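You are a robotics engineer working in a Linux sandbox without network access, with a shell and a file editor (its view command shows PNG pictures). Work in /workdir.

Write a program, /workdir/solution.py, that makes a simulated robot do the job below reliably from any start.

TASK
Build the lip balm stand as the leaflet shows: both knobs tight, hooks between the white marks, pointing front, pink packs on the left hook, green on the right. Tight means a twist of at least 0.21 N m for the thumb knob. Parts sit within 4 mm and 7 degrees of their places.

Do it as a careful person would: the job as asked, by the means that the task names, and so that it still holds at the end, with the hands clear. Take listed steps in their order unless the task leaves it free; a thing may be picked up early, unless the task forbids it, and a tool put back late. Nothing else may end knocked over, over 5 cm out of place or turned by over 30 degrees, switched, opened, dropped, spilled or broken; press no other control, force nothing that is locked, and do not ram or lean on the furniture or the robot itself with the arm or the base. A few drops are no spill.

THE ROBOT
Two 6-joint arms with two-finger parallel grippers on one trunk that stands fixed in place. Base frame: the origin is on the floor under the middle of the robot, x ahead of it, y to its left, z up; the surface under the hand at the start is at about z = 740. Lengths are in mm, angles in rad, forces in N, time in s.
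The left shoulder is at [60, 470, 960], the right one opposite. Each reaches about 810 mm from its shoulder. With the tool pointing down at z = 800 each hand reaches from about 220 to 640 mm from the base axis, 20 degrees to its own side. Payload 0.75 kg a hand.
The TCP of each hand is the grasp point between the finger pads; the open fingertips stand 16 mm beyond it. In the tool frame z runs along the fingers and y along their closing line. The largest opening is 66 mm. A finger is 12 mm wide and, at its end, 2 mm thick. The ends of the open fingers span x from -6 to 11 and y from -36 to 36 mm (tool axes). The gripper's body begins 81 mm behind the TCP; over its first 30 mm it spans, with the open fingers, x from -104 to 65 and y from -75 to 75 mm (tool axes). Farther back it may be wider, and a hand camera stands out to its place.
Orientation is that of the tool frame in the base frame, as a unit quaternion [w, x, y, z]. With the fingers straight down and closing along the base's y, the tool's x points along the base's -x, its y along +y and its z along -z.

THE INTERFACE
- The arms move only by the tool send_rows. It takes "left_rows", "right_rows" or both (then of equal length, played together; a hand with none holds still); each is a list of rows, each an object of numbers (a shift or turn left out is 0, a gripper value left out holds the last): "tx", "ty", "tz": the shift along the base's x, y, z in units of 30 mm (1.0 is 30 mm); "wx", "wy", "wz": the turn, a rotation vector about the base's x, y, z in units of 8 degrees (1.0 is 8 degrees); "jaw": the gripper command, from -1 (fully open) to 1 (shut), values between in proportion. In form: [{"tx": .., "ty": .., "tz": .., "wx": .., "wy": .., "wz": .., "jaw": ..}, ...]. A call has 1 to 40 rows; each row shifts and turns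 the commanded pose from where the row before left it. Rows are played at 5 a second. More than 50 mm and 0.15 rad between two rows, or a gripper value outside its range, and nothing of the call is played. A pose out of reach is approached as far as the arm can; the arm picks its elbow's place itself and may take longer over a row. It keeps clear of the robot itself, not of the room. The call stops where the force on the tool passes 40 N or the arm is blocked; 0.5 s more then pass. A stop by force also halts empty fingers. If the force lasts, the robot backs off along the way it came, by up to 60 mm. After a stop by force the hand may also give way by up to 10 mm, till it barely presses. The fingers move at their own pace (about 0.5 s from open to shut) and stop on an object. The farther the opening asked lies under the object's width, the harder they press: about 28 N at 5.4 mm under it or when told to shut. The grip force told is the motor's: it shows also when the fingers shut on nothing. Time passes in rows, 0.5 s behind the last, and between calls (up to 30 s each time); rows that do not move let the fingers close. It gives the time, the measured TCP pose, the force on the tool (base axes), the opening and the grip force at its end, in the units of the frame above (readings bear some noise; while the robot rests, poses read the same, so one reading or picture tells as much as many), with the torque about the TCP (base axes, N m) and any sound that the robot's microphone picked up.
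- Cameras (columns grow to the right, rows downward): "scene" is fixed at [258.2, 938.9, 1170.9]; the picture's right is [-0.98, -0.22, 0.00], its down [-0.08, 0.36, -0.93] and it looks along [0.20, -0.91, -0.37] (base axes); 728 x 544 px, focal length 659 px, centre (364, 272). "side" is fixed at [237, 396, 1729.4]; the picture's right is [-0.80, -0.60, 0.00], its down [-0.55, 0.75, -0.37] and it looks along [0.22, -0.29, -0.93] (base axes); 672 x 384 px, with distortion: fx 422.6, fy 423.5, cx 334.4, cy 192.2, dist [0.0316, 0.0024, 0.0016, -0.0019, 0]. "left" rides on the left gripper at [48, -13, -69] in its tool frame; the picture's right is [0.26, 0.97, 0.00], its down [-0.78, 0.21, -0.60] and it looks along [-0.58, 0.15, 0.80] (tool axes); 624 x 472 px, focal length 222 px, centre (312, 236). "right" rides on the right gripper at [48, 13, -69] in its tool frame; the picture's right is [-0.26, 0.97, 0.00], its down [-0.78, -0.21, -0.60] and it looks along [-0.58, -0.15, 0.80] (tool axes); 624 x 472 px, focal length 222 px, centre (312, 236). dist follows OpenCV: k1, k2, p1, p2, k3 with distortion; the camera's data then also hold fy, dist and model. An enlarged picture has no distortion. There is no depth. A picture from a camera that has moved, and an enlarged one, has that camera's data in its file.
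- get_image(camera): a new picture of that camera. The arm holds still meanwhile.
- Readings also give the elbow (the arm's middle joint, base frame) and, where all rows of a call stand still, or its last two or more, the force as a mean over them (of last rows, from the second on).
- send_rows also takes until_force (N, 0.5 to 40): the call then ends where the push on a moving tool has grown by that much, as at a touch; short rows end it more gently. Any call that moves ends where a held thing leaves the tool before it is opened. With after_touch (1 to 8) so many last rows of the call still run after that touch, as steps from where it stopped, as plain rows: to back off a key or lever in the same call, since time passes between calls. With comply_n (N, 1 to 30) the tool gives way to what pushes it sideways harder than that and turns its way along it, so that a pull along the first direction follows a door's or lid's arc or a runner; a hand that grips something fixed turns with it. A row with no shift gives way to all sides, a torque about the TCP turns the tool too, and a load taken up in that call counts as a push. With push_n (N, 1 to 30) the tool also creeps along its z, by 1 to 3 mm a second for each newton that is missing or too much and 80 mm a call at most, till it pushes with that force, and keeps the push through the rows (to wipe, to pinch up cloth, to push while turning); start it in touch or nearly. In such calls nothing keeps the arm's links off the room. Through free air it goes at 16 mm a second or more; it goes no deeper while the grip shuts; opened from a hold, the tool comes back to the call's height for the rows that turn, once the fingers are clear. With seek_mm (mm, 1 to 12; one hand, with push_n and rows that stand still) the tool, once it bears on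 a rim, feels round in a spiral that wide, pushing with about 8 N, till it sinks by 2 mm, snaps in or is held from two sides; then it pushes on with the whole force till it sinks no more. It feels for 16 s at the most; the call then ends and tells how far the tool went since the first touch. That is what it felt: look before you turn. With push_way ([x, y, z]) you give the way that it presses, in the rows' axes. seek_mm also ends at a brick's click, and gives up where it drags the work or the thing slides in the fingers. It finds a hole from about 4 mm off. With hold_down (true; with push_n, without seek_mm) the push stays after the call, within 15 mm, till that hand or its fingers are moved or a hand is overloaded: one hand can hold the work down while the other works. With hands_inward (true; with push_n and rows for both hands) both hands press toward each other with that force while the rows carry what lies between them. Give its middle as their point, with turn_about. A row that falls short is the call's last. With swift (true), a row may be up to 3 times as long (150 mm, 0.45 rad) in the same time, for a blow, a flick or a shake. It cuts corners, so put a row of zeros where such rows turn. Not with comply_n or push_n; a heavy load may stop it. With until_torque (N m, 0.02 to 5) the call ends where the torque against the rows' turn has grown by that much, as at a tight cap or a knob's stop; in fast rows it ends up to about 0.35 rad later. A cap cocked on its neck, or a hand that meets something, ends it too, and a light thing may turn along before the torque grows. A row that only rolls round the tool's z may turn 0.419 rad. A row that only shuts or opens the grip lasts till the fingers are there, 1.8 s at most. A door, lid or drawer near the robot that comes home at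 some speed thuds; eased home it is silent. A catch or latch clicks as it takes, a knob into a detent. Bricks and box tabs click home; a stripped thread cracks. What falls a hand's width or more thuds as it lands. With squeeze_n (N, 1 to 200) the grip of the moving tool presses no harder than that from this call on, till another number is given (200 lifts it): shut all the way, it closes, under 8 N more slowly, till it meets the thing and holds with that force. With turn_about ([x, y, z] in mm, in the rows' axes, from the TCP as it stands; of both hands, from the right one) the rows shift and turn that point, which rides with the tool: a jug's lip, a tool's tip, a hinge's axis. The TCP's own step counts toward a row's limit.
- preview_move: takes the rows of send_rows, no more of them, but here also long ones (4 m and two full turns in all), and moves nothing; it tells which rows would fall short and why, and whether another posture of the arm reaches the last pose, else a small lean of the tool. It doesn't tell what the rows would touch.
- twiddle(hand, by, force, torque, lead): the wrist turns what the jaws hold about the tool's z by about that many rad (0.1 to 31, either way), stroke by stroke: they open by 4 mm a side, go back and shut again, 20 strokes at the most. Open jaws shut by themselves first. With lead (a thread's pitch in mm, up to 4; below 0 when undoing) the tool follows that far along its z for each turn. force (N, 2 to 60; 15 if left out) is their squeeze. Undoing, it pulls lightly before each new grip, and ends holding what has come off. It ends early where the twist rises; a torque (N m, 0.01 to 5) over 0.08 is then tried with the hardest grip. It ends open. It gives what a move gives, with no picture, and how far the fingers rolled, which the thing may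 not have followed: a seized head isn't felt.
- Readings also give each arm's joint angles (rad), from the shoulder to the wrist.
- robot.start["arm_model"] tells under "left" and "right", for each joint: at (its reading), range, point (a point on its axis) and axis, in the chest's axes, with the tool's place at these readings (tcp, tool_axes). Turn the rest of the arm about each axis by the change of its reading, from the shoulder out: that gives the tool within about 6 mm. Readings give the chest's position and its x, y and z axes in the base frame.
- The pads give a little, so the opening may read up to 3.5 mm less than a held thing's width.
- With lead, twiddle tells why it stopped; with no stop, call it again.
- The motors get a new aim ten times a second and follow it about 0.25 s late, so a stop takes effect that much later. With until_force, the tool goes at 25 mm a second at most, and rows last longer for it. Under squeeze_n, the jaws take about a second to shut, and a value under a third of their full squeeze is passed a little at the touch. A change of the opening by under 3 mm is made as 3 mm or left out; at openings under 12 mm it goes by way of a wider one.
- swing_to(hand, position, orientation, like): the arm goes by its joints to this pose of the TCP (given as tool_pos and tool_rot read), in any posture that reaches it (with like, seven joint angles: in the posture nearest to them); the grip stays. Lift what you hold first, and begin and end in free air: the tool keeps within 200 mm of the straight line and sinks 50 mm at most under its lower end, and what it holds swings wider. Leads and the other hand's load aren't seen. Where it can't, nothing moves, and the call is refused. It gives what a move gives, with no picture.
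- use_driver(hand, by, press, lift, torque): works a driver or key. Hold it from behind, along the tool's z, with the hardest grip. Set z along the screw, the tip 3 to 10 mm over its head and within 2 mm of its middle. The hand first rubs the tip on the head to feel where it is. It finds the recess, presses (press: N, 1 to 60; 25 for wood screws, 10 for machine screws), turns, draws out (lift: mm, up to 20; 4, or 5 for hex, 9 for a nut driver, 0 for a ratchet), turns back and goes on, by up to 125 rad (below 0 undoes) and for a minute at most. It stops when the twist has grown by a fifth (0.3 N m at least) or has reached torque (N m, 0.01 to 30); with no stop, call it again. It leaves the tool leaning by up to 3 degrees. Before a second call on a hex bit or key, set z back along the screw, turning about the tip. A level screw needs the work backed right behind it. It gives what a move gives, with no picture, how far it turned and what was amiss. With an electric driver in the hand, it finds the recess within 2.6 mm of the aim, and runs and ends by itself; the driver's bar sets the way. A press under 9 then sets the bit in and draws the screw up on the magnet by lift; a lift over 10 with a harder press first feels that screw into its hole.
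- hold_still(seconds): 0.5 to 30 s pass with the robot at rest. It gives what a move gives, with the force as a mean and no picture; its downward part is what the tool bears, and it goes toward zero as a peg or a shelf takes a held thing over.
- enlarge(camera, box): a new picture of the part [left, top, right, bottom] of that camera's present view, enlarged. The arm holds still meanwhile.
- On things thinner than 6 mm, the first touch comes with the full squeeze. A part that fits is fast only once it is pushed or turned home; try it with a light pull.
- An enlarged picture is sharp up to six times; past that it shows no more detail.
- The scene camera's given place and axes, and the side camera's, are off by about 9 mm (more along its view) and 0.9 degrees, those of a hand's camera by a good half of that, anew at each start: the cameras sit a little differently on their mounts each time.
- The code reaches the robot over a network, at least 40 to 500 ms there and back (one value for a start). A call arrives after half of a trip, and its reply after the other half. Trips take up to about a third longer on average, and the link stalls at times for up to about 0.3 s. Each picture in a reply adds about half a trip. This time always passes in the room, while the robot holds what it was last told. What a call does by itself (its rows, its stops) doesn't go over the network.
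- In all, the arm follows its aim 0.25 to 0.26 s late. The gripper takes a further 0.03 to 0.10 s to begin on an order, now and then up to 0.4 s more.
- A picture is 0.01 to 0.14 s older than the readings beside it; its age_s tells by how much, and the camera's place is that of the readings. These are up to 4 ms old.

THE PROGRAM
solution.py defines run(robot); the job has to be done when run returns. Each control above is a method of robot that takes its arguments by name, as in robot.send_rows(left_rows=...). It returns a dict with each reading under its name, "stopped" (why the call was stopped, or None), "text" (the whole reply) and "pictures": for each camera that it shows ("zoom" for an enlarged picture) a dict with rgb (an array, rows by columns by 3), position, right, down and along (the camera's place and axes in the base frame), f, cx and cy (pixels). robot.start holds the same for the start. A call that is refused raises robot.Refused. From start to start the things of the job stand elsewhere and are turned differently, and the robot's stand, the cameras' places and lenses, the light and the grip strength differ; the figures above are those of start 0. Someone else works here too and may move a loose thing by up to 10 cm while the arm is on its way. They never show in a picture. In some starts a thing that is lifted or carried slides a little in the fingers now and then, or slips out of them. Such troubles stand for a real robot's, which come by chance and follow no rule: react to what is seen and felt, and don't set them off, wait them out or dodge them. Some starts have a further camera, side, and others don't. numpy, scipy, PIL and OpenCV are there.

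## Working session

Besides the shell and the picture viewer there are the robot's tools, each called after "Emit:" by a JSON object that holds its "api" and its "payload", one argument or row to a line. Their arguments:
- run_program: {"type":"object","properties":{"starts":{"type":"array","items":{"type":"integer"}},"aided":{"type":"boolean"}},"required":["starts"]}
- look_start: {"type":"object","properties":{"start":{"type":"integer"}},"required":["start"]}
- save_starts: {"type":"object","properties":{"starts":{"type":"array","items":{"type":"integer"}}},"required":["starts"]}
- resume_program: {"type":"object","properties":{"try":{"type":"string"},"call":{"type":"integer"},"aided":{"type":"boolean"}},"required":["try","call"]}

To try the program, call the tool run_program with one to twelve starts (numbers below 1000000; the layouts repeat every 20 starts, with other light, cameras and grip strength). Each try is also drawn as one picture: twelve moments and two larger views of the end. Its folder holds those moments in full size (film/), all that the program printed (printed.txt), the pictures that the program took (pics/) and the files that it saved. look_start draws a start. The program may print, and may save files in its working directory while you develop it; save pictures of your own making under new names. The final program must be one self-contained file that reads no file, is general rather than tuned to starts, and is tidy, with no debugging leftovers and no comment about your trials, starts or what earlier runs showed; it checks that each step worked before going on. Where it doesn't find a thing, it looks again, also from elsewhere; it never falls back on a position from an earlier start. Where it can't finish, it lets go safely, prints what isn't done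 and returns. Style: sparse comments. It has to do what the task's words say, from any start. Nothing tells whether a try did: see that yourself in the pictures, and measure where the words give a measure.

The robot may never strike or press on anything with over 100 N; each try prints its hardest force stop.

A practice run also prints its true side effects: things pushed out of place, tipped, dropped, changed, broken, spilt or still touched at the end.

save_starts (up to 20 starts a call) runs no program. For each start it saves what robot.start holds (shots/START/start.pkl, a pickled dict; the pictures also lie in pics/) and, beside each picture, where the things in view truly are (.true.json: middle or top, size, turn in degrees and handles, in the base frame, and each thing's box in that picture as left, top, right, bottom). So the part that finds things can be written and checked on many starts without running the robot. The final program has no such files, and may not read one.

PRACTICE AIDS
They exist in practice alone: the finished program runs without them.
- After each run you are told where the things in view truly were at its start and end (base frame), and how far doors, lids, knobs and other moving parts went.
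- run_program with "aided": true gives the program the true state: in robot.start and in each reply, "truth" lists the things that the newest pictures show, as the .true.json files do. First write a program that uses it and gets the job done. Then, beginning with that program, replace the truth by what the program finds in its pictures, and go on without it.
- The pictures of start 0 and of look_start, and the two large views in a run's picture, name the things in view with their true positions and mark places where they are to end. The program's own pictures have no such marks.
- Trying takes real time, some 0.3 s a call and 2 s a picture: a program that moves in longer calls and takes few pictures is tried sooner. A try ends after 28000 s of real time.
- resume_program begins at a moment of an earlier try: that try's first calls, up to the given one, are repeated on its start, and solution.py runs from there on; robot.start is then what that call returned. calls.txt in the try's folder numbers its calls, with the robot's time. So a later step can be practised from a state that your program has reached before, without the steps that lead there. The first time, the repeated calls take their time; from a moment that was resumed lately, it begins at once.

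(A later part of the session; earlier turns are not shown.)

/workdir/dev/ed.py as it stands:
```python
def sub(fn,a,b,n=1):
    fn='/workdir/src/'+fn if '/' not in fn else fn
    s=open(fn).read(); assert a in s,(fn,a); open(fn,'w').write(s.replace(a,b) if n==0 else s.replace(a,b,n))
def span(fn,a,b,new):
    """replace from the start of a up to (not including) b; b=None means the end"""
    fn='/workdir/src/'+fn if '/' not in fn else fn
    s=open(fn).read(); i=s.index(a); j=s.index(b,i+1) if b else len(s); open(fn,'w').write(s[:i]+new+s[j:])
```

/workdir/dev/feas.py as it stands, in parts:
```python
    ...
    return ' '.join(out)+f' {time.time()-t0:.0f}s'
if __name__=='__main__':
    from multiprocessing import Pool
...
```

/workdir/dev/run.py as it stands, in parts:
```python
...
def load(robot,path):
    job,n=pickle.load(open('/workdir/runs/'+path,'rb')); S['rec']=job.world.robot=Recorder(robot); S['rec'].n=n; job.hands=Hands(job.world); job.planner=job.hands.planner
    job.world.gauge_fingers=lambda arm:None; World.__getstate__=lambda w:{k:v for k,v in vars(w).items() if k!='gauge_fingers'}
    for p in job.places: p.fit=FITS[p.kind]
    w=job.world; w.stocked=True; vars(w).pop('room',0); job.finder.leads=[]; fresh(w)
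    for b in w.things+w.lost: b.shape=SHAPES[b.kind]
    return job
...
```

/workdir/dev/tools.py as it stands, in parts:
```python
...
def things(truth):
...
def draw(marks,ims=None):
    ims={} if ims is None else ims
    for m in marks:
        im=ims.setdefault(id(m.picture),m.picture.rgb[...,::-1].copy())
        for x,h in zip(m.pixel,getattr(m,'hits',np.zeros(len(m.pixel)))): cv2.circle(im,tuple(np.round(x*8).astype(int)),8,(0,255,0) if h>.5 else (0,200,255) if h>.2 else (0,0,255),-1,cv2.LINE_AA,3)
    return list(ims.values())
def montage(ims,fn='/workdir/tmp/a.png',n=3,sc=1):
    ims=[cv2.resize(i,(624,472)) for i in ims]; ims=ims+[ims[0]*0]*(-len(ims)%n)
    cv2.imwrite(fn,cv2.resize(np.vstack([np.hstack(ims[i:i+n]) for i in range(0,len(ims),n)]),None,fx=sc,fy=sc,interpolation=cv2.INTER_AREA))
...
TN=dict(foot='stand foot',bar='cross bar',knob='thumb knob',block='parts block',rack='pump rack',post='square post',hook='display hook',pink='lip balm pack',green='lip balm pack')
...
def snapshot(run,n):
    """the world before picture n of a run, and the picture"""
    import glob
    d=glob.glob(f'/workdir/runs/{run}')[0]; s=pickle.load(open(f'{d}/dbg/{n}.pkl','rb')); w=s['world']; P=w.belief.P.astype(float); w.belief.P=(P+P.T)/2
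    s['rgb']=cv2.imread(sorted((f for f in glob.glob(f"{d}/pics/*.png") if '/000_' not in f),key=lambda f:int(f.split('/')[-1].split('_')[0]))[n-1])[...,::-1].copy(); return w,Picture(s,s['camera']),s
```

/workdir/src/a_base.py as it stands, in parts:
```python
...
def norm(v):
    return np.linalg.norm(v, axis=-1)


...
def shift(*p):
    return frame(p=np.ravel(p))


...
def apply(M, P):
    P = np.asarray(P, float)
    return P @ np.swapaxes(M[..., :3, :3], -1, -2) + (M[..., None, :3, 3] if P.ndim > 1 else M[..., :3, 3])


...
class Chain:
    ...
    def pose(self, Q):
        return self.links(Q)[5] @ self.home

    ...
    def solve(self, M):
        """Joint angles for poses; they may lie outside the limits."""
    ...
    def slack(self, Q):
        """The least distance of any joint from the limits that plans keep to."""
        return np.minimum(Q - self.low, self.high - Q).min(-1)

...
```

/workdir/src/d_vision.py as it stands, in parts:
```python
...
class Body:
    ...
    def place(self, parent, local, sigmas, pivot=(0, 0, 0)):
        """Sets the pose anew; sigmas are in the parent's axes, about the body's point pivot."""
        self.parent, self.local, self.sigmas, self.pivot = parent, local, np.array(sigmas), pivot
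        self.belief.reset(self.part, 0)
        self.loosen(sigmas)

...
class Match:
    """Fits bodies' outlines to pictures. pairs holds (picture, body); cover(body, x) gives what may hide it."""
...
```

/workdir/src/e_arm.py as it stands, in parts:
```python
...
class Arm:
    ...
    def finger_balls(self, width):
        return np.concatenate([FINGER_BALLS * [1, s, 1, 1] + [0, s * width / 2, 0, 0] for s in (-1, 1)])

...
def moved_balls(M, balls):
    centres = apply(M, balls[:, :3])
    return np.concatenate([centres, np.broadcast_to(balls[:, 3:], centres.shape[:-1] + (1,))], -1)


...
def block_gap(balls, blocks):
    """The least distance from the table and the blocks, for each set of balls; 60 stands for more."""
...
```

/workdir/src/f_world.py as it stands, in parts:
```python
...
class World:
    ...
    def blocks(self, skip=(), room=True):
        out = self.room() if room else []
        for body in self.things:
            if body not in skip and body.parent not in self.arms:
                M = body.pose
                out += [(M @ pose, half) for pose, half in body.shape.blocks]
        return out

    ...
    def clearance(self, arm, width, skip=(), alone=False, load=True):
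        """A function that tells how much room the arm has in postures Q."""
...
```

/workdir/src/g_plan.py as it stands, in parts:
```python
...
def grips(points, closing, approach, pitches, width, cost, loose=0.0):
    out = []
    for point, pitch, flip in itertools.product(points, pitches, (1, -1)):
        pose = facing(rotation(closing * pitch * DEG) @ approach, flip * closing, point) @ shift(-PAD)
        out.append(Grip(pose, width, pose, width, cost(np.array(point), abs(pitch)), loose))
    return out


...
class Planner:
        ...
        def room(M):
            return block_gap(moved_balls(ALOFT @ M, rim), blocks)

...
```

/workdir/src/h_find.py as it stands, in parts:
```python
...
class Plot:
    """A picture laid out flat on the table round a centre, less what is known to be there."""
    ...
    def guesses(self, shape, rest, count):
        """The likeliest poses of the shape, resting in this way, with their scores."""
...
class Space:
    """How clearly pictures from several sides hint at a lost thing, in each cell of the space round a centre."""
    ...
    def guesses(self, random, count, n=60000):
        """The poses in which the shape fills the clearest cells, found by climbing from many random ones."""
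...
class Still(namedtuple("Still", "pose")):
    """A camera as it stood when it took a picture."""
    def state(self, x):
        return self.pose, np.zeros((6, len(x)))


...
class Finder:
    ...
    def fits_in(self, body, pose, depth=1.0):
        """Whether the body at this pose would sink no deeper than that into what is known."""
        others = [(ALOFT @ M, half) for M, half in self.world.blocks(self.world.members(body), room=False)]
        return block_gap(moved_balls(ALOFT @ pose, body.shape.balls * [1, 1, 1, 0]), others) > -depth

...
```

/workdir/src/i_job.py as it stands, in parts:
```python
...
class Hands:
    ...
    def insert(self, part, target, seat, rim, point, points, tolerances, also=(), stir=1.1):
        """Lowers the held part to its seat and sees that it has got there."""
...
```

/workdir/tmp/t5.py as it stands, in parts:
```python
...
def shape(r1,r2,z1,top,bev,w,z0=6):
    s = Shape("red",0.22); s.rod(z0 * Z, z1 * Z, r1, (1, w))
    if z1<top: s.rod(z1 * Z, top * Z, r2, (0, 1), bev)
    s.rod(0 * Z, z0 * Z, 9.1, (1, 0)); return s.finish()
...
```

```bash
cd /workdir && cat src/e_arm.py
```

```text
import heapq
from d_vision import *

# ---------------------------------------------------------------- the arms

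# Balls (x, y, z, radius) that fill a finger, with y from its tip's inner edge, and the rest of the hand.
FINGER_BALLS = np.array([[x, (16 - z) * 0.094 + r, z, r] for z, r, xs in [
    (15, 1.1, (-0.5, 3.6, 7.8)), (11, 1.8, (-1.3, 3.3, 7.9)), (5.5, 2.8, (-2.2, 3, 8)), (-2, 4.1, (-3.5, 2.3, 8.2)),
    (-12, 5.9, (-5, 1.6, 8.4)), (-24, 8, (-7, 8.6)), (-38, 11, (-9, 14)), (-52, 12.5, (-13, 2, 17)), (-68, 13, (-9, 10))]
    for x in xs])
HAND_BALLS = np.array(
    [[x, y, -90, 14] for x in (-10, 10) for y in np.linspace(-63, 63, 7)]
    + [[x, y, z, 6] for x in (-17, 17) for y in (-71, 71) for z in (-83, -97)]
    + [[x, y, -97, 12] for x in (-22, 23) for y in (-30, 0, 30)]
    + [[57, 0, -83, 16], [36, 0, -88, 9], [-6, 0, -120, 30], [-48, 0, -125, 16]]
    + [[x, y, z, 23] for x, z in ((-94, -115), (-74, -124)) for y in (-6, 6)]
    + [[0, 0, -160, 36], [0, 0, -200, 38]], float) + [0, 0, 0, 4]
LIMB_RADIUS = 42.0
PAD = np.array([3.4, 0, 11])
# For each joint: the lead that overcomes its friction, its give per N m, its sag per N m of weight and its play.
BAND = np.array([1.5, 20, 7.5, 2, 3, 2.5]) / 1000
GIVE = np.array([23, 3.8, 4.4, 12.8, 27, 96]) / 1000
SAG = np.array([0, -2.7, -1.9, -8, -6.5, 0]) / 1000
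PLAY = np.array([0.8, 0.8, 1.2, 2, 2, 2]) / 1000
DRIFT, WANDER = np.array([1.5, 4, 3.5, 2.5, 3, 3.5]) / 1000, np.array([1, 2.3, 2.4, 2, 3, 2]) / 1000


def hand_shape(side):
    s = Shape()
    s.box([-34, -77, -103], [36, 77, -77], weight=0)
    s.box([52, side * 14 - 14, -98], [73, side * 14 + 14, -76], weight=0)
    s.box([-115, -24, -142], [-30, 24, -95], weight=0)
    s.box([-35, -28, -230], [28, 28, -100], weight=0)
    return s.finish()


class Arm:
    """One arm. Postures are joint readings; the belief holds how its base and joints truly differ from them."""

    def __init__(self, world, hand):
        self.world, self.belief, self.hand = world, world.belief, hand
        start = world.robot.start
        self.chain, self.side = Chain(start, hand), -1 if hand == "left" else 1
        self.shape = hand_shape(self.side)
        self.base = Body(self.belief)
        self.base.place(None, shift(self.chain.shoulder), [7, 5, 1.5, 0.003, 0.003, 0.005])
        self.offsets, self.play = self.belief.grow(6), self.belief.grow(6)
        self.belief.reset(self.offsets, np.diag(OFFSETS ** 2))
        self.q = np.full(6, 99.0)
        self.read(start)
        self.camera = Camera(self.belief, start, hand, self)
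        self.load, self.hold, self.ahead, self.servo = None, None, [], Belief()
        self.slip, self.bias, self.band = (self.servo.grow(6) for _ in range(3))
        self.servo.reset(self.band, np.diag((0.2 * BAND) ** 2))
        self.resume(0.003)

    def read(self, reply):
        # The joints are told more coarsely than the tool's place.
        q = np.array(reply[self.hand + "_joint angles"])[Chain.JOINTS]
        M, J = self.chain.jacobian(q)
        fine = J[:3].T @ np.linalg.solve(J[:3] @ J[:3].T + 4e4 * np.eye(3), reply[self.hand + "_tool_pos"] - M[:3, 3])
        last, self.q, self.width = self.q, q + fine, reply[self.hand + "_width"]
        self.twist = -np.array(reply[self.hand + "_torque"]) @ M[:3, 2]
        self.belief.fade(self.play, np.exp(-np.abs(self.q - last).max() / 0.6), PLAY)

    def errors(self, x=None):
        x = self.belief.x if x is None else x
        return nudge(self.base.local, x[self.base.part]) @ inverse(self.base.local), x[self.offsets] + x[self.play]

    def state(self, x):
        base, offsets = self.errors(x)
        M, by_joint = self.chain.jacobian(self.q + offsets)
        J = np.zeros((6, len(x)))
        J[:, self.base.part] = lever(M[:3, 3] - self.chain.shoulder)
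        J[:, self.offsets] = J[:, self.play] = by_joint
        return base @ M, J

    def pose_at(self, Q, x=None):
        base, offsets = self.errors(x)
        return base @ self.chain.pose(Q + offsets)

    @property
    def pose(self):
        return self.pose_at(self.q)

    def solve(self, M):
        base, offsets = self.errors()
        return self.chain.solve(inverse(base) @ M) - offsets

    def finger_balls(self, width):
        return np.concatenate([FINGER_BALLS * [1, s, 1, 1] + [0, s * width / 2, 0, 0] for s in (-1, 1)])

    def hand_balls(self, width):
        body = HAND_BALLS.copy()
        body[body[:, 0] > 30, 1] = 14 * self.side
        return body if width is None else np.r_[self.finger_balls(width), body]

    def limbs(self, Q):
        """Shoulder, elbow and wrist."""
        base, offsets = self.errors()
        links = self.chain.links(Q + offsets, 3)
        elbow, wrist = apply(base @ links[1], self.chain.elbow), apply(base @ links[2], self.chain.wrist)
        return self.chain.shoulder + 0 * elbow, elbow, wrist

    def limb_balls(self, Q):
        shoulder, elbow, wrist = (p[..., None, :] for p in self.limbs(Q))
        t = np.linspace(0.16, 1, 7)[:, None]
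        limb = np.concatenate([wrist + t * (elbow - wrist), elbow + t * (shoulder - elbow)], -2)
        return np.concatenate([limb, np.full(limb.shape[:-1] + (1,), LIMB_RADIUS)], -1)

    def balls(self, Q, width):
        """Balls that fill the arm, the hand and its load."""
        hand = np.r_[self.hand_balls(width), self.world.load_balls(self)]
        return np.concatenate([moved_balls(self.pose_at(Q), hand), self.limb_balls(Q)], -2)

    def finger_solids(self):
        return [solid for s, name in ((-1, "fingera"), (1, "fingerb"))
                for solid in carried(SHAPES[name].solids, shift(0, s * self.width / 2, 0))]

    def solids(self, x):
        """What of this arm may hide things from a camera."""
        out, joints = carried(self.shape.solids + self.finger_solids(), self.pose_at(self.q, x)), self.limbs(self.q)
        for a, b in zip(joints, joints[1:]):
            planes = np.c_[np.r_[np.eye(3), -np.eye(3)], [-32, -32, -norm(b - a) - 25, -32, -32, -25]]
            out += carried([planes], facing(b - a, np.cross(Z, b - a), a))
        return out

    def sag(self, q):
        """How far the command has to lie beyond the joints for them to bear the arm's weight."""
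        links = np.array(self.chain.links(q))
        axes = (links[:, :3, :3] @ self.chain.axes[:, :, None])[..., 0]
        points = (links[:, :3, :3] @ self.chain.points[:, :, None])[..., 0] + links[:, :3, 3]
        masses = [(5.4, points[2], 2), (5.4, points[4], 3), (9.1, apply(links[5] @ self.chain.home, [-9, 0, -110]), 6)]
        return SAG * sum(weight * (np.cross(p - points, -Z) * axes).sum(1) * (np.arange(6) < joints) / 1000
                         for weight, p, joints in masses)

    def send(self, aims, width=None, **options):
        rows = []
        for aim in aims:
            for step in between(self.aim, aim, 49, 0.44 if options.get("swift") else 0.148):
                d = gap(self.aim, step) / np.repeat([30, 8 * DEG], 3)
                rows.append(dict(zip(("tx", "ty", "tz", "wx", "wy", "wz"), map(float, d))))
                self.aim = step
        if width is not None:
            rows = [dict(row, jaw=float(1 - np.clip(width, 0, 66) / 33)) for row in rows]
        for k in range(0, len(rows), 40):
            reply = self.world.call("send_rows", **{self.hand + "_rows": rows[k:k + 40]}, **options)
            stopped = reply["stopped"] or "out of reach" in reply["text"]
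            if stopped:
                self.resume()
            if self.load and ("left the tool" in (reply["stopped"] or "") or self.width < 0.45 * self.hold.width - 0.5):
                part, self.load = self.load, None
                part.place(None, part.pose, np.zeros(6))
                raise Missing(part, "has slipped out")
            if stopped:
                return False
        return True

    def by_slip(self):
        """How the joints' targets change with a shift of the commanded pose and a turn in its own axes."""
        M, J = self.chain.jacobian(self.q)
        return np.linalg.solve(J, block_diag(np.eye(3), M[:3, :3]))

    def resume(self, doubt=0.012):
        """The robot doesn't tell its commanded pose; at the start and after a stop it is reckoned from the joints."""
        self.aim, self.sense, self.learnt = self.chain.pose(self.q + self.sag(self.q)), np.zeros(6), self.q
        A = np.linalg.inv(self.by_slip())
        self.servo.reset(self.slip, A @ np.diag((0.6 * BAND + doubt) ** 2) @ A.T)
        self.servo.reset(self.bias, np.diag(DRIFT ** 2))

    def learn(self):
        """Corrects that reckoning, and the leads, from where the joints have come to rest in free air."""
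        servo, moved = self.servo, self.q - self.learnt
        servo.fade(self.bias, np.exp(-np.abs(moved).max() / 0.3), DRIFT)
        servo.P[self.bias, self.bias] += np.diag((0.4 * DRIFT) ** 2)
        A = np.c_[-self.by_slip(), np.eye(6), np.diag(self.sense)]
        noise = np.diag(WANDER ** 2 + (0.5 * BAND) ** 2 * (self.sense == 0))
        miss, spread = self.chain.solve(self.aim) - self.lead(self.q), A @ servo.P @ A.T + noise
        gain = servo.P @ A.T @ np.linalg.inv(spread + noise * max(0, miss @ np.linalg.solve(spread, miss) / 8 - 1))
        servo.x, servo.P = servo.x + gain @ miss, servo.P - gain @ A @ servo.P
        slip, self.learnt = servo.x[self.slip].copy(), self.q
        self.aim, servo.x[self.slip] = nudge(self.aim, np.r_[slip[:3], self.aim[:3, :3] @ slip[3:]]), 0

    def lead(self, q):
        return q + self.sag(q) + self.servo.x[self.bias] + (BAND + self.servo.x[self.band]) * self.sense

    def drive(self, path, width=None, force=0 * Z, point=PAD, **options):
        """Goes through these postures, leading each joint by its friction and by its share of a force at point."""
        aims, last = [], self.q
        for q, F in zip(path, np.broadcast_to(force, (len(path), 3))):
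            moving = np.abs(q - last) > 0.001
            self.sense, last = np.where(moving, np.sign(q - last), self.sense), np.where(moving, q, last)
            M, J = self.chain.jacobian(q)
            wrench = np.r_[F, np.cross(M[:3, :3] @ point, F)]
            aims.append(self.chain.pose(self.lead(q) + GIVE * (J.T @ wrench) / 1000))
        return self.send(aims, width, **options)

    def line(self, M, step=8.0, **options):
        path = self.solve(np.array(between(self.pose, M, step, step / 200)))
        if not self.chain.follows(np.r_[[self.q], path]):
            raise Trouble("the straight way is out of reach")
        self.world.make_room(self, path)
        return self.drive(path, **options)

    def settle(self, M, point=PAD, tolerance=1.0, rounds=3):
        """Brings the hand to M in free air, judged at this point of the tool's frame."""
        if norm(gap(self.pose, M) * np.repeat([1, 100], 3)) > 7:
            self.line(M, 6)
        for _ in range(rounds):
            miss, q = gap(self.pose @ shift(point), M @ shift(point)), self.solve(M)
            if norm(miss[:3]) < tolerance and norm(miss[3:]) < tolerance / 70:
                break
            self.learnt = self.q
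            self.drive([q, q])
            self.learn()

    def grip(self, width, **options):
        self.send([self.aim] * 3, width, **options)

    def spaced(self, corners, step):
        """Postures along straight joint moves through corners, at most step mm of the hand's way apart."""
        out = [corners[0]]
        for a, b in zip(corners, corners[1:]):
            M = self.chain.pose(np.linspace(a, b, 9))
            way = max(max(norm(d[:3]), 300 * norm(d[3:])) for d in map(gap, M, M[1:]))
            out += list(np.linspace(a, b, int(8 * way / step) + 2)[1:])
        return np.array(out)

    def paced(self, corners, clearance):
        """One posture for each row: slow at the corners and near things, fast in the open."""
        path = []
        for ends in zip(corners, corners[1:]):
            Q = self.spaced(ends, 5)
            k, last = 0, len(Q) - 1
            speed = np.clip(0.15 * clearance(Q) + 1, 1.5, 6 if self.load else 8.5)
            speed[[0, -1]] = 1.5
            away = np.abs(np.arange(len(Q)) - np.arange(len(Q))[:, None])
            speed = np.sqrt(speed ** 2 + 4 * away).min(1)
            while k < last:
                k = min(last, k + speed[int(k)])
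                path.append(Q[0] + (Q[-1] - Q[0]) * k / last)
        return path


def moved_balls(M, balls):
    centres = apply(M, balls[:, :3])
    return np.concatenate([centres, np.broadcast_to(balls[:, 3:], centres.shape[:-1] + (1,))], -1)


def ball_gap(a, b):
    """The least distance between two sets of balls, for each set in a."""
    pa, pb = a[..., :3].astype(np.float32), np.swapaxes(b[..., :3], -1, -2).astype(np.float32)
    square = (pa * pa).sum(-1)[..., None] + (pb * pb).sum(-2)[..., None, :] - 2 * pa @ pb
    return ((np.sqrt(np.maximum(square, 0)) - b[..., None, :, 3].astype(np.float32)).min(-1) - a[..., 3]).min(-1)


def block_gap(balls, blocks):
    """The least distance from the table and the blocks, for each set of balls; 60 stands for more."""
    flat = balls.reshape(-1, 4).astype(np.float32)
    least = np.minimum(flat[:, 2] - TABLE, 60 + flat[:, 3])
    points, low, high = np.ascontiguousarray(flat[:, :3].T), flat[:, :3].min(0) - 100, flat[:, :3].max(0) + 100
    for pose, half in blocks:
        extent = np.abs(pose[:3, :3]) @ half
        if (pose[:3, 3] + extent > low).all() and (pose[:3, 3] - extent < high).all():
            back = inverse(pose)[:3].astype(np.float32)
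            d = np.abs(back[:, :3] @ points + back[:, 3:]) - half[:, None].astype(np.float32)
            inside = np.minimum(d.max(0), 0)
            np.maximum(d, 0, out=d)
            least = np.minimum(least, np.sqrt((d * d).sum(0)) + inside)
    return (least - flat[:, 3]).reshape(balls.shape[:-1]).min(-1)


def route(arm, start, goal, clearance, margin=22.0):
    """A way in joint space that keeps the margin, or as much of it as its ends have; None if there is none."""
    ends, rng = np.array([start, goal]), np.random.default_rng(0)
    have, poses = clearance(ends) - 1.5, arm.pose_at(ends)
    probes = np.array([[0, 0, 0], [0, 120, -90], [-120, 0, -90.0]])

    def free(Q):
        away = norm(apply(arm.pose_at(Q), probes)[:, None] - apply(poses, probes)).max(-1)
        return clearance(Q) >= np.minimum(margin, (have + 0.15 * np.maximum(away - 10, 0)).min(1))

    if free(arm.spaced(ends, 14)).all():
        return ends
    near = [shift(0, 0, up) @ M @ shift(0, 0, -back) for M in poses for up in (0, 40, 100, 180) for back in (0, 40, 100)]
    mixed = start + rng.uniform(-0.1, 1.1, (260, 6)) * (goal - start) + rng.normal(0, 0.25, (260, 6)) - [0, 0.15, 0, 0, 0, 0]
    nodes = np.r_[arm.solve(np.array(near)), mixed]
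    nodes = nodes[arm.chain.slack(nodes) > 0]
    nodes = np.r_[ends, nodes[free(nodes)]] if len(nodes) else ends
    cost = norm((nodes[:, None] - nodes) * [500, 500, 350, 170, 200, 150])
    queue, before, checks = [(0.0, 0.0, 0, 0)], {}, 0
    while queue and 1 not in before and checks < 900:
        _, spent, node, parent = heapq.heappop(queue)
        if node in before:
            continue
        checks += 1
        if node == parent or free(arm.spaced(nodes[[parent, node]], 14)).all():
            before[node] = parent
            for other in set(range(len(nodes))) - set(before):
                total = spent + cost[node, other] + 30
                heapq.heappush(queue, (total + 1.5 * cost[other, 1] - 1e4 * (other == 1), total, other, node))
    if 1 not in before:
        return None
    chain = [1]
    while chain[-1]:
        chain.append(before[chain[-1]])
    return nodes[chain[::-1]]
```

```bash
cd /workdir && export OMP_NUM_THREADS=1 && grep -A26 "^## 150 " runs/041_start6/talk.txt | cut -c1-330 | grep -v "^right\|^chest" | tail -9; cat > tmp/t11.py <<'E'
import sys; sys.path.insert(0,'/workdir/dev')
from tools import *
for run,n,kind in (('041_start2',128,'green'),('041_start7',70,'hook')):
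    w,p,s=snapshot(run,n); b=w.things[-1]; m=Match(w.belief,[(p,b)],w.cover).run(); print(b.kind,m.quality,m.count,apply(b.pose,b.shape.middle),apply(b.state(m.x)[0],b.shape.middle))
    pl=Planner(w); g=pl.grips[kind]
    for arm in w.arms:
        at=b.pose@g.entry; tools=np.stack([at @ BACK, at @ shift(0, 0, -20), at, LIFT @ at], 1); Q=arm.solve(tools); sl=arm.chain.slack(Q).min(1)
        k=np.flatnonzero(sl>0); fing=np.array([block_gap(moved_balls(tools[j],arm.finger_balls(g.span[j]+6)),w.blocks([b])).min() for j in k])
        body=w.clearance(arm,None,[b],alone=True,load=False); room=body(Q[k].reshape(-1,6)).reshape(len(k),-1).min(1)
        for j in np.argsort(-np.minimum(fing,room))[:4]: print(arm.hand,g.width[k[j]],apply(g.pose[k[j]],PAD).round(),at[k[j]][:3,2].round(2),round(fing[j],1),round(room[j],1),sl[k[j]].round(2))
E
python3 tmp/t11.py; cat src/a_base.py | sed -n 75,192p
```

```text
left_joint angles: [1.688, -0.178, 0.0, 2.815, -1.525, 1.038, -1.129]
left_elbow: [59.0, 464.9, 1266.0]
left hand out of reach, approached as far as the arm can: row 4 (row 4: the arm would meet the robot's body; short by 7.0 mm and 0.105 rad)
left joints allow a turn about the tool's z of: [0.0, -4.189]
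## 151 enlarge {'camera': 'scene', 'box': [260, 267, 555, 487]}
## 152 send_rows {'right_rows': 11}
time: 283.0
left_tool_pos: [208.2, 258.9, 910.7]
left_tool_rot: [-0.051, 0.768, -0.376, 0.515]
green 0.08240058155067621 296 [478.63 -13.03 765.29] [476.36 -13.11 765.12]
left 2 [-16.   0.  87.] [ 0.62 -0.78  0.  ] -12.9 -56.1 0.01
left 2 [0. 0. 7.] [ 0.93 -0.37  0.  ] -16.3 -56.1 0.01
left 2 [-20.   0.  55.] [ 0.8 -0.6  0. ] -13.0 -56.1 0.04
left 2 [-20.   0.  55.] [ 0.4  -0.92  0.  ] -13.0 -56.1 0.03
right 2 [16.  0. 87.] [ 0.37  0.93 -0.  ] -16.5 -55.4 0.01
right 2 [ 16.   0. 104.] [ 0.6  0.8 -0. ] -16.5 -55.5 0.02
right 2 [20.  0. 28.] [ 0.12  0.99 -0.  ] -16.4 -55.5 0.03
right 2 [20.  0. 55.] [ 0.37  0.93 -0.  ] -16.5 -55.5 0.05
hook 0.4066716813658473 213 [548.88 -15.07 759.78] [554.87 -14.97 759.8 ]
left 4 [  0. -24.  -9.] [ 0.35 -0.53 -0.77] -2.6 2.2 0.05
left 4 [  0. -24.  -9.] [ 0.35 -0.53 -0.77] -2.8 8.3 0.04
left 4 [  0. -45.  -8.] [ 0.35 -0.53 -0.77] -5.2 8.0 0.11
left 4 [  0. -45.  -8.] [ 0.35 -0.53 -0.77] -5.4 11.2 0.11
right 4 [  0. -24.  -9.] [ 0.45  0.19 -0.87] -1.7 9.6 0.03
right 4 [  0. -24.  -9.] [ 0.21  0.47 -0.86] -2.1 10.3 0.03
right 4 [  0. -24.  -9.] [ 0.46  0.43 -0.78] -2.7 -1.4 0.11
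right 4 [  0. -24.  -9.] [ 0.21  0.68 -0.7 ] -2.7 -3.5 0.08
    out = np.zeros_like(M)
    out[..., :3, :3] = np.swapaxes(M[..., :3, :3], -1, -2)
    out[..., :3, 3] = -(out[..., :3, :3] @ M[..., :3, 3:])[..., 0]
    out[..., 3, 3] = 1
    return out


def apply(M, P):
    P = np.asarray(P, float)
    return P @ np.swapaxes(M[..., :3, :3], -1, -2) + (M[..., None, :3, 3] if P.ndim > 1 else M[..., :3, 3])


def nudge(M, d):
    """M shifted by d[:3] and turned about its own origin by d[3:]."""
    return frame(rotation(d[3:]) @ M[:3, :3], M[:3, 3] + d[:3])


def gap(A, B):
    """The nudge that takes A to B."""
    return np.r_[B[:3, 3] - A[:3, 3], turn_of(B[:3, :3] @ A[:3, :3].T)]


def lever(r):
    """Carries a nudge over to a point that lies r further on."""
    A = np.eye(6)
    A[:3, 3:] = -skew(r)
    return A


def facing(z, y, p=(0, 0, 0)):
    z = unit(z)
    y = unit(y - z * (z @ y))
    return frame(np.c_[np.cross(y, z), y, z], p)


def between(A, B, step, turn=0.1):
    """Poses along the straight way from A to B, A left out."""
    d = gap(A, B)
    n = int(max(norm(d[:3]) / step, norm(d[3:]) / turn)) + 1
    return [nudge(A, d * k / n) for k in range(1, n + 1)]


def wrap(a):
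    return (a + np.pi) % (2 * np.pi) - np.pi


class Chain:
    """Kinematics of one arm. The wrist is always kept bent to the same side."""
    JOINTS = [0, 1, 3, 4, 5, 6]

    def __init__(self, start, hand):
        model = start["arm_model"][hand]
        chest = frame(np.array(start["chest axes"]).T, start["chest position"])
        self.at = np.array(model["at"])[self.JOINTS]
        self.points = apply(chest, np.array(model["point"])[self.JOINTS])
        self.axes = unit(np.array(model["axis"])[self.JOINTS] @ chest[:3, :3].T)
        self.home = chest @ frame(rotation(turn_of(np.array(model["tool_axes"]).T)), model["tcp"])
        self.least, self.most = (np.array(model["range"])[self.JOINTS] + [0.01, -0.01]).T
        self.least[[2, 4]] = 0.15, 0.1
        self.low, self.high = self.least + [0.05, 0.05, 0.27, 0.05, 0.15, 0.05], self.most - 0.05
        self.shoulder, self.elbow, self.wrist = self.points[[1, 2, 4]]
        self.offset = apply(inverse(self.home), self.wrist)
        self.upper, self.fore = norm(self.elbow - self.shoulder), norm(self.wrist - self.elbow)
        self.skews = [skew(a) for a in self.axes]

    def links(self, Q, count=6):
        """How each link has moved from the model's own posture."""
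        Q = np.asarray(Q, float)
        out = []
        for i, K in enumerate(self.skews[:count]):
            a = (Q[..., i] - self.at[i])[..., None, None]
            M = np.zeros(Q.shape[:-1] + (4, 4))
            M[..., :3, :3] = np.eye(3) + np.sin(a) * K + (1 - np.cos(a)) * (K @ K)
            M[..., :3, 3] = self.points[i] - M[..., :3, :3] @ self.points[i]
            M[..., 3, 3] = 1
            out.append(out[-1] @ M if out else M)
        return out

    def pose(self, Q):
        return self.links(Q)[5] @ self.home

    def jacobian(self, q):
        L = np.array(self.links(q))
        M = L[5] @ self.home
        axes = (L[:, :3, :3] @ self.axes[:, :, None])[..., 0]
        points = (L[:, :3, :3] @ self.points[:, :, None])[..., 0] + L[:, :3, 3]
        return M, np.vstack([np.cross(axes, M[:3, 3] - points).T, axes.T])

    def _planar(self, wrist):
        d = wrist - self.shoulder
        r, a, b = norm(d), self.upper, self.fore
        lift = np.arcsin(d[..., 2] / r) + np.arccos(np.clip((a * a + r * r - b * b) / (2 * a * r), -1, 1))
        bend = np.arccos(np.clip((r * r - a * a - b * b) / (2 * a * b), -1, 1))
        return np.stack([np.arctan2(d[..., 1], d[..., 0]), -lift, bend], -1)

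    def solve(self, M):
        """Joint angles for poses; they may lie outside the limits."""
        M = np.asarray(M)
        side = unit(np.cross(Z, self.wrist - self.shoulder))
        signs = np.sign([self.axes[0] @ Z, self.axes[1] @ side, self.axes[2] @ side])
        Q = np.zeros(M.shape[:-2] + (6,))
        Q[..., :3] = self.at[:3] + signs * (self._planar(apply(M, self.offset)) - self._planar(self.wrist))
        roll, pitch = self.axes[3], self.axes[4]
        basis, bent = np.c_[roll, pitch, np.cross(roll, pitch)], rotation(pitch * self.at[4])
        R = inverse(self.links(Q, 3)[2])[..., :3, :3] @ M[..., :3, :3] @ self.home[:3, :3].T @ bent
        R = basis.T @ R @ basis
        sense = np.sign(self.axes[5] @ bent @ roll)
        Q[..., 3] = wrap(self.at[3] + np.arctan2(R[..., 1, 0], -R[..., 2, 0]))
        Q[..., 4] = np.arccos(np.clip(R[..., 0, 0], -1, 1))
        Q[..., 5] = wrap(self.at[5] + sense * np.arctan2(R[..., 0, 1], R[..., 0, 2]))
        return Q

    def slack(self, Q):
        """The least distance of any joint from the limits that plans keep to."""
        return np.minimum(Q - self.low, self.high - Q).min(-1)

    def follows(self, Q):
        return ((Q > self.least) & (Q < self.most)).all() and np.abs(np.diff(Q, axis=0)).max() < 0.5
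```

```bash
cd /workdir && export OMP_NUM_THREADS=1 && cat > tmp/hunt.py <<'E'
import sys,glob; sys.path.insert(0,'/workdir/dev')
from tools import *
def load_hunt(f):
    h=pickle.load(open(f,'rb')); run=f.split('/')[-2]; w=h['world']; pics=[]; b=[b for b in w.lost if b.kind==h['kind']][0]
    sp=Space(b.shape,h['centre'])
    for n,C in zip(h['pics'],h['cams']):
        w0,p,s=snapshot(run,n)
        for t in w0.all(*LARGE): w0.fit(p,t)
        sp.add(Plot(w0,p,h['centre'])); p.camera=Still(C); pics.append(p)
    T=[t for t in h['truth'] if t['name']==TN[b.kind]]; known=[apply(t.pose,t.shape.middle) for t in w.things if TN[t.kind]==TN[b.kind]]
    T=[t for t in T if all(norm(k-t['centre'])>12 for k in known)]
    return w,b,sp,pics,T
if __name__=='__main__':
  for f in sys.argv[1:]:
    w,b,sp,pics,T=load_hunt('/workdir/runs/'+f); print(f,b.kind,[(t['centre'],t.get('tilt'),t.get('yaw')) for t in T]); best=(-1,None)
    for pose in sp.guesses(w.random,14):
        b.place(None,pose,FALLEN,b.shape.middle); m=Match(w.belief,[(p,b) for p in pics],w.cover).run(2); M=b.state(m.x)[0]
        print('  ',apply(pose,b.shape.middle).round(),pose[:3,2].round(1),'->',apply(M,b.shape.middle).round(),M[:3,2].round(1),round(m.quality,2),Finder(w).fits_in(b,M,8.5))
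        if m.quality>best[0]: best=m.quality,m
    ims={id(p):p.rgb[...,::-1].copy() for p in pics}; draw(best[1].marks,ims); montage(list(ims.values()),f'/workdir/tmp/h{sys.argv.index(f)}.png',sc=0.7)
E
python3 tmp/hunt.py 041_start6/hunt_86.pkl 041_start9/hunt_112.pkl; python3 -c "
import cv2,numpy as np
cv2.imwrite('tmp/a.png',np.vstack([cv2.imread('tmp/h1.png'),cv2.imread('tmp/h2.png')]))"
```

```text
041_start6/hunt_86.pkl green [([420.0, -209.0, 800.0], 41, -74.0)]
   [ 423. -262.  779.] [-0.1  0.8  0.5] -> [ 421. -253.  779.] [-0.1  0.7  0.7] 0.12 True
   [ 423. -269.  769.] [-0.1  1.   0.3] -> [ 423. -268.  770.] [-0.2  1.   0.2] 0.13 True
   [ 421. -257.  775.] [-0.1  0.7  0.7] -> [ 422. -248.  781.] [-0.1  0.7  0.7] 0.15 True
   [ 422. -260.  772.] [-0.2  0.9  0.3] -> [ 422. -254.  763.] [-0.3  0.9  0.1] 0.16 True
   [ 424. -271.  769.] [-0.1  0.8  0.5] -> [ 428. -279.  759.] [-0.2  0.9  0.4] 0.14 True
   [ 268. -213.  756.] [ 0.  1. -0.] -> [ 265. -212.  761.] [0.  1.  0.2] 0.08 True
   [ 422. -266.  766.] [-0.1  0.8  0.6] -> [ 422. -260.  770.] [-0.   0.7  0.7] 0.14 True
   [ 271. -222.  760.] [ 0.  -0.9 -0.3] -> [ 279. -226.  766.] [-0.1 -1.  -0.3] 0.08 True
   [ 423. -256.  786.] [-0.1  0.8  0.6] -> [ 422. -246.  783.] [-0.1  0.8  0.6] 0.14 True
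   [ 422. -260.  775.] [ 0.1 -0.8 -0.6] -> [ 422. -259.  774.] [ 0.  -0.8 -0.6] 0.17 True
   [ 272. -220.  755.] [0.  1.  0.2] -> [ 267. -232.  754.] [0.2 0.9 0.4] 0.1 True
   [ 420. -252.  778.] [-0.2  0.9  0.4] -> [ 419. -240.  778.] [-0.2  0.9  0.4] 0.18 True
   [ 423. -261.  774.] [-0.1  1.   0.3] -> [ 417. -248.  773.] [-0.2  0.9  0.3] 0.15 True
   [ 419. -259.  766.] [-0.2  1.   0.1] -> [ 422. -253.  763.] [-0.3  1.   0.1] 0.16 True
041_start9/hunt_112.pkl hook [([399.0, 140.0, 751.0], 180, 20.0)]
   [410. -93. 804.] [ 0.8 -0.5  0.3] -> [413. -93. 813.] [ 0.8 -0.5  0.2] 0.28 True
   [392. -43. 863.] [0.9 0.5 0.2] -> [390. -46. 856.] [0.7 0.5 0.4] 0.27 True
   [409. -92. 811.] [ 1. -0. -0.] -> [412. -89. 813.] [ 1.   0.  -0.1] 0.23 True
   [390. -70. 818.] [ 0.8 -0.2 -0.5] -> [391. -71. 810.] [ 0.9 -0.1 -0.5] 0.26 True
   [417. -88. 819.] [-1.  -0.3 -0. ] -> [414. -88. 814.] [-1.  -0.3 -0. ] 0.24 True
   [423. -90. 809.] [0.9 0.4 0.1] -> [426. -87. 803.] [0.9 0.3 0.2] 0.27 True
   [423. -87. 817.] [-0.9 -0.3 -0.2] -> [424. -85. 816.] [-0.9 -0.3 -0.2] 0.28 True
   [454. -89. 822.] [0.5 0.6 0.6] -> [453. -91. 822.] [0.5 0.5 0.7] 0.23 True
   [ 390. -108.  847.] [ 0.8 -0.5 -0.3] -> [ 391. -109.  848.] [ 0.8 -0.6 -0.3] 0.29 True
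   [413. -97. 810.] [ 0.7  0.6 -0.3] -> [411. -98. 818.] [ 0.7  0.6 -0.3] 0.29 True
   [416. -91. 808.] [1.  0.  0.1] -> [420. -92. 815.] [ 1.  -0.1  0.2] 0.27 True
   [391. -42. 857.] [ 0.5 -0.1  0.9] -> [403. -45. 863.] [ 0.7 -0.2  0.7] 0.26 True
   [424. -88. 809.] [-0.3 -0.9  0.3] -> [425. -88. 809.] [-0.2 -0.9  0.4] 0.26 True
   [418. -91. 804.] [ 0.8 -0.5  0.4] -> [419. -96. 802.] [ 0.8 -0.3  0.5] 0.24 True
```

View /workdir/tmp/a.png

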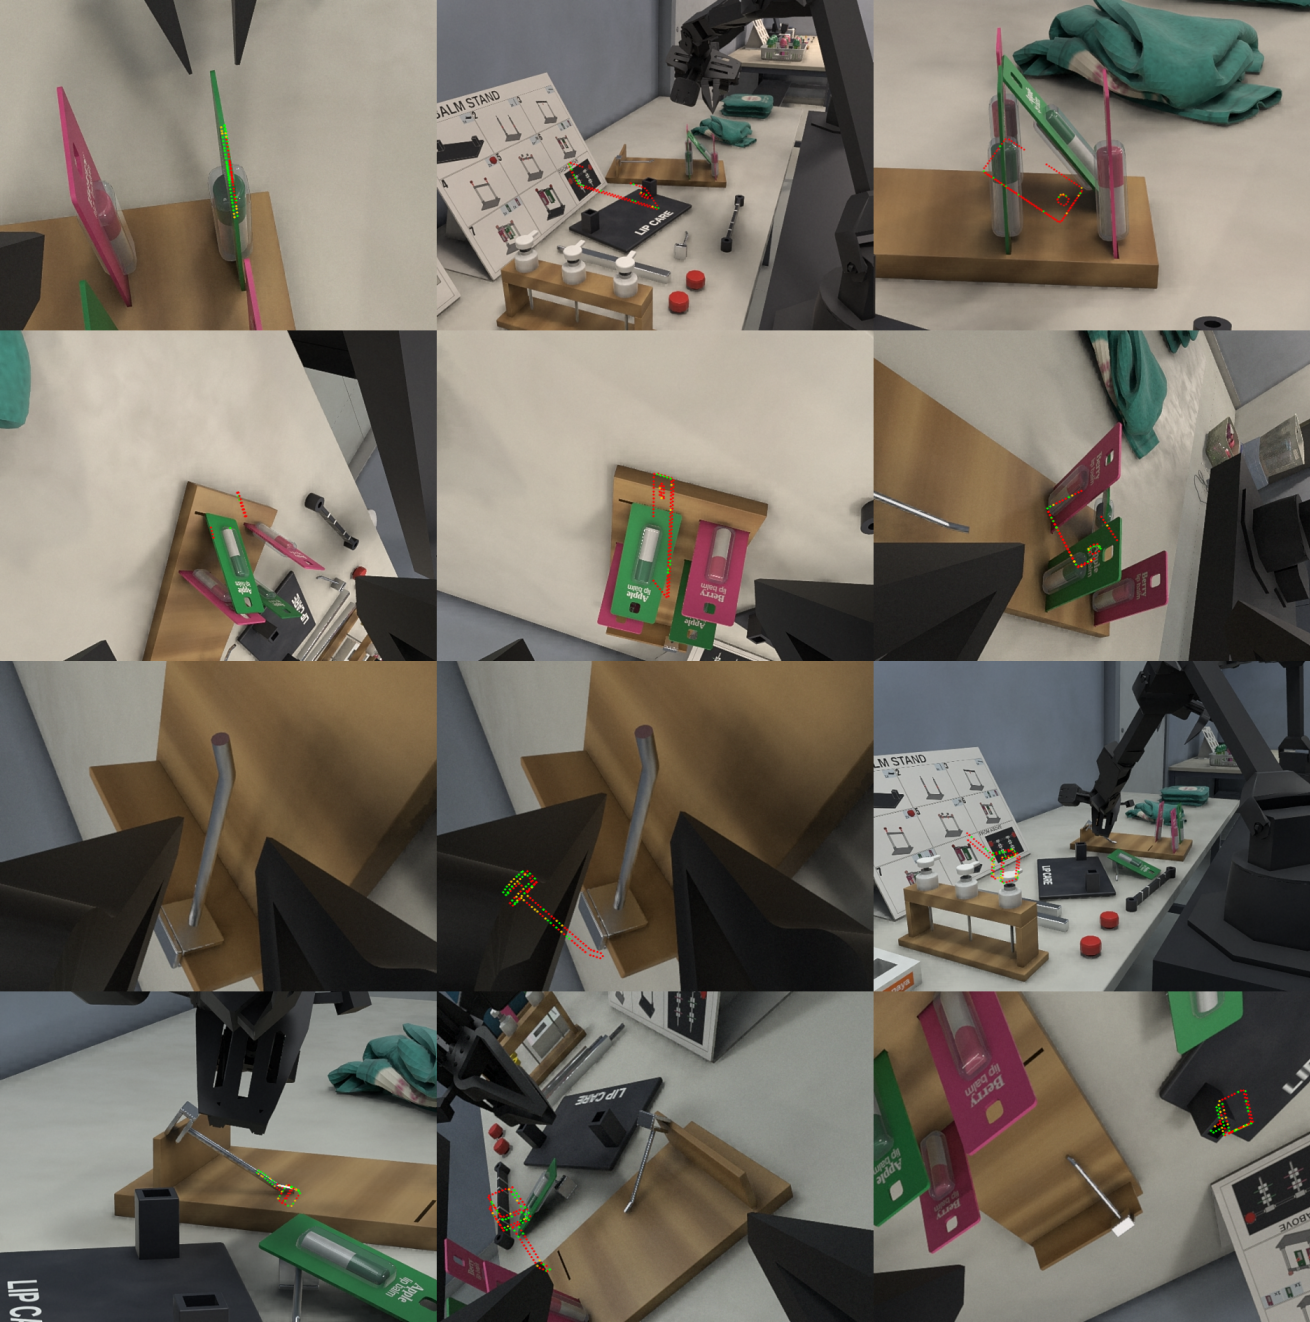

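```bash
cd /workdir && export OMP_NUM_THREADS=1 && ls runs/041_start6/pics | sed -n '1,14p' | tr '\n' ' '; ls runs/041_start6/pics/*.png | wc -l;  grep -c "^## .* \(enlarge\|get_image\)" runs/041_start6/talk.txt; python3 - <<'E'
import sys; sys.path.insert(0,'dev')
from ed import *
sub('/workdir/dev/tools.py',"""    s['rgb']=cv2.imread(sorted(""","""    n=sum(int(l.split()[1])<=s['call'] for l in open(f'{d}/talk.txt') if l.startswith('## ') and l.split()[2] in('enlarge','get_image'))
    s['rgb']=cv2.imread(sorted(""")
E
python3 tmp/hunt.py 041_start6/hunt_86.pkl 041_start9/hunt_112.pkl; python3 -c "
import cv2,numpy as np
cv2.imwrite('tmp/a.png',np.vstack([cv2.imread('tmp/h1.png'),cv2.imread('tmp/h2.png')]))"
```

```text
000_left.json 000_left.png 000_right.json 000_right.png 000_scene.json 000_scene.png 000_side.json 000_side.png 002_zoom.json 002_zoom.png 004_zoom.json 004_zoom.png 007_zoom.json 007_zoom.png 127
123
041_start6/hunt_86.pkl green [([420.0, -209.0, 800.0], 41, -74.0)]
   [ 416. -191.  797.] [-0.5 -0.1 -0.8] -> [ 428. -181.  790.] [-0.5 -0.1 -0.9] 0.2 True
   [ 418. -189.  799.] [-0.4 -0.1 -0.9] -> [ 426. -191.  796.] [-0.5  0.1 -0.9] 0.2 True
   [ 420. -189.  798.] [-0.4 -0.1 -0.9] -> [ 411. -193.  806.] [-0.4  0.1 -0.9] 0.17 True
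   [ 416. -190.  794.] [-0.5 -0.1 -0.9] -> [ 428. -185.  790.] [-0.5 -0.2 -0.9] 0.18 True
   [ 421. -190.  804.] [-0.5 -0.1 -0.9] -> [ 424. -182.  791.] [-0.6 -0.2 -0.7] 0.17 True
   [ 414. -192.  800.] [0.5 0.2 0.8] -> [ 426. -180.  791.] [0.5 0.1 0.9] 0.19 True
   [ 416. -191.  799.] [0.5 0.1 0.8] -> [ 429. -192.  793.] [ 0.5 -0.1  0.9] 0.17 True
   [ 413. -191.  794.] [-0.4 -0.1 -0.9] -> [ 410. -192.  801.] [-0.4  0.  -0.9] 0.17 True
   [ 417. -192.  800.] [-0.7 -0.2 -0.7] -> [ 426. -181.  788.] [-0.7 -0.2 -0.7] 0.17 True
   [ 415. -190.  793.] [-0.3  0.  -1. ] -> [ 421. -187.  795.] [-0.2  0.1 -1. ] 0.15 True
   [ 420. -190.  807.] [-0.5 -0.1 -0.9] -> [ 417. -190.  807.] [-0.3  0.1 -1. ] 0.18 True
   [ 423. -187.  791.] [0.7 0.2 0.7] -> [ 432. -186.  785.] [0.6 0.2 0.8] 0.18 True
   [ 422. -188.  796.] [0.5 0.2 0.8] -> [ 426. -186.  790.] [0.6 0.3 0.8] 0.16 True
   [ 420. -190.  800.] [-0.6 -0.2 -0.7] -> [ 424. -182.  789.] [-0.7 -0.2 -0.6] 0.18 True
041_start9/hunt_112.pkl hook [([399.0, 140.0, 751.0], 180, 20.0)]
   [485.   1. 776.] [-0.2  0.3 -0.9] -> [482.   3. 768.] [-0.1  0.4 -0.9] 0.22 True
   [501. -74. 753.] [-0.1  0.2 -1. ] -> [502. -70. 738.] [-0.1  0.3 -1. ] 0.38 True
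   [426. 102. 778.] [-0.8 -0.3  0.5] -> [425.  99. 778.] [-0.9 -0.2  0.4] 0.32 True
   [491.  -2. 784.] [-0.2  0.5 -0.9] -> [491.  -4. 784.] [-0.3  0.5 -0.8] 0.22 True
   [469.   2. 752.] [ 0.1 -0.3 -1. ] -> [469.  -2. 743.] [ 0.1 -0.1 -1. ] 0.23 True
   [473.   5. 756.] [-0.  -0.2 -1. ] -> [467.   2. 755.] [ 0.  -0.2 -1. ] 0.21 True
   [429.  96. 780.] [ 0.1 -1.  -0.1] -> [433. 102. 782.] [ 0.2 -1.   0.1] 0.31 True
   [516. -26. 781.] [-0.1  0.9 -0.5] -> [515. -32. 779.] [-0.1  0.8 -0.6] 0.3 True
   [431.  99. 778.] [-0.8 -0.2  0.5] -> [427. 100. 778.] [-0.8 -0.3  0.5] 0.3 True
   [473.  -1. 779.] [-0.2  0.3 -0.9] -> [468.  -7. 782.] [-0.1  0.4 -0.9] 0.22 True
   [464. -43. 797.] [ 0.1 -1.  -0.3] -> [467. -42. 796.] [ 0.  -1.  -0.3] 0.27 True
   [497. -74. 745.] [-0.2  0.4 -0.9] -> [499. -78. 744.] [-0.1  0.4 -0.9] 0.27 True
   [488.   2. 770.] [-0.2  0.2 -1. ] -> [487.   5. 766.] [-0.1  0.2 -1. ] 0.25 True
   [488. -67. 788.] [-0.3 -0.6 -0.8] -> [486. -69. 785.] [-0.3 -0.6 -0.7] 0.26 True
```

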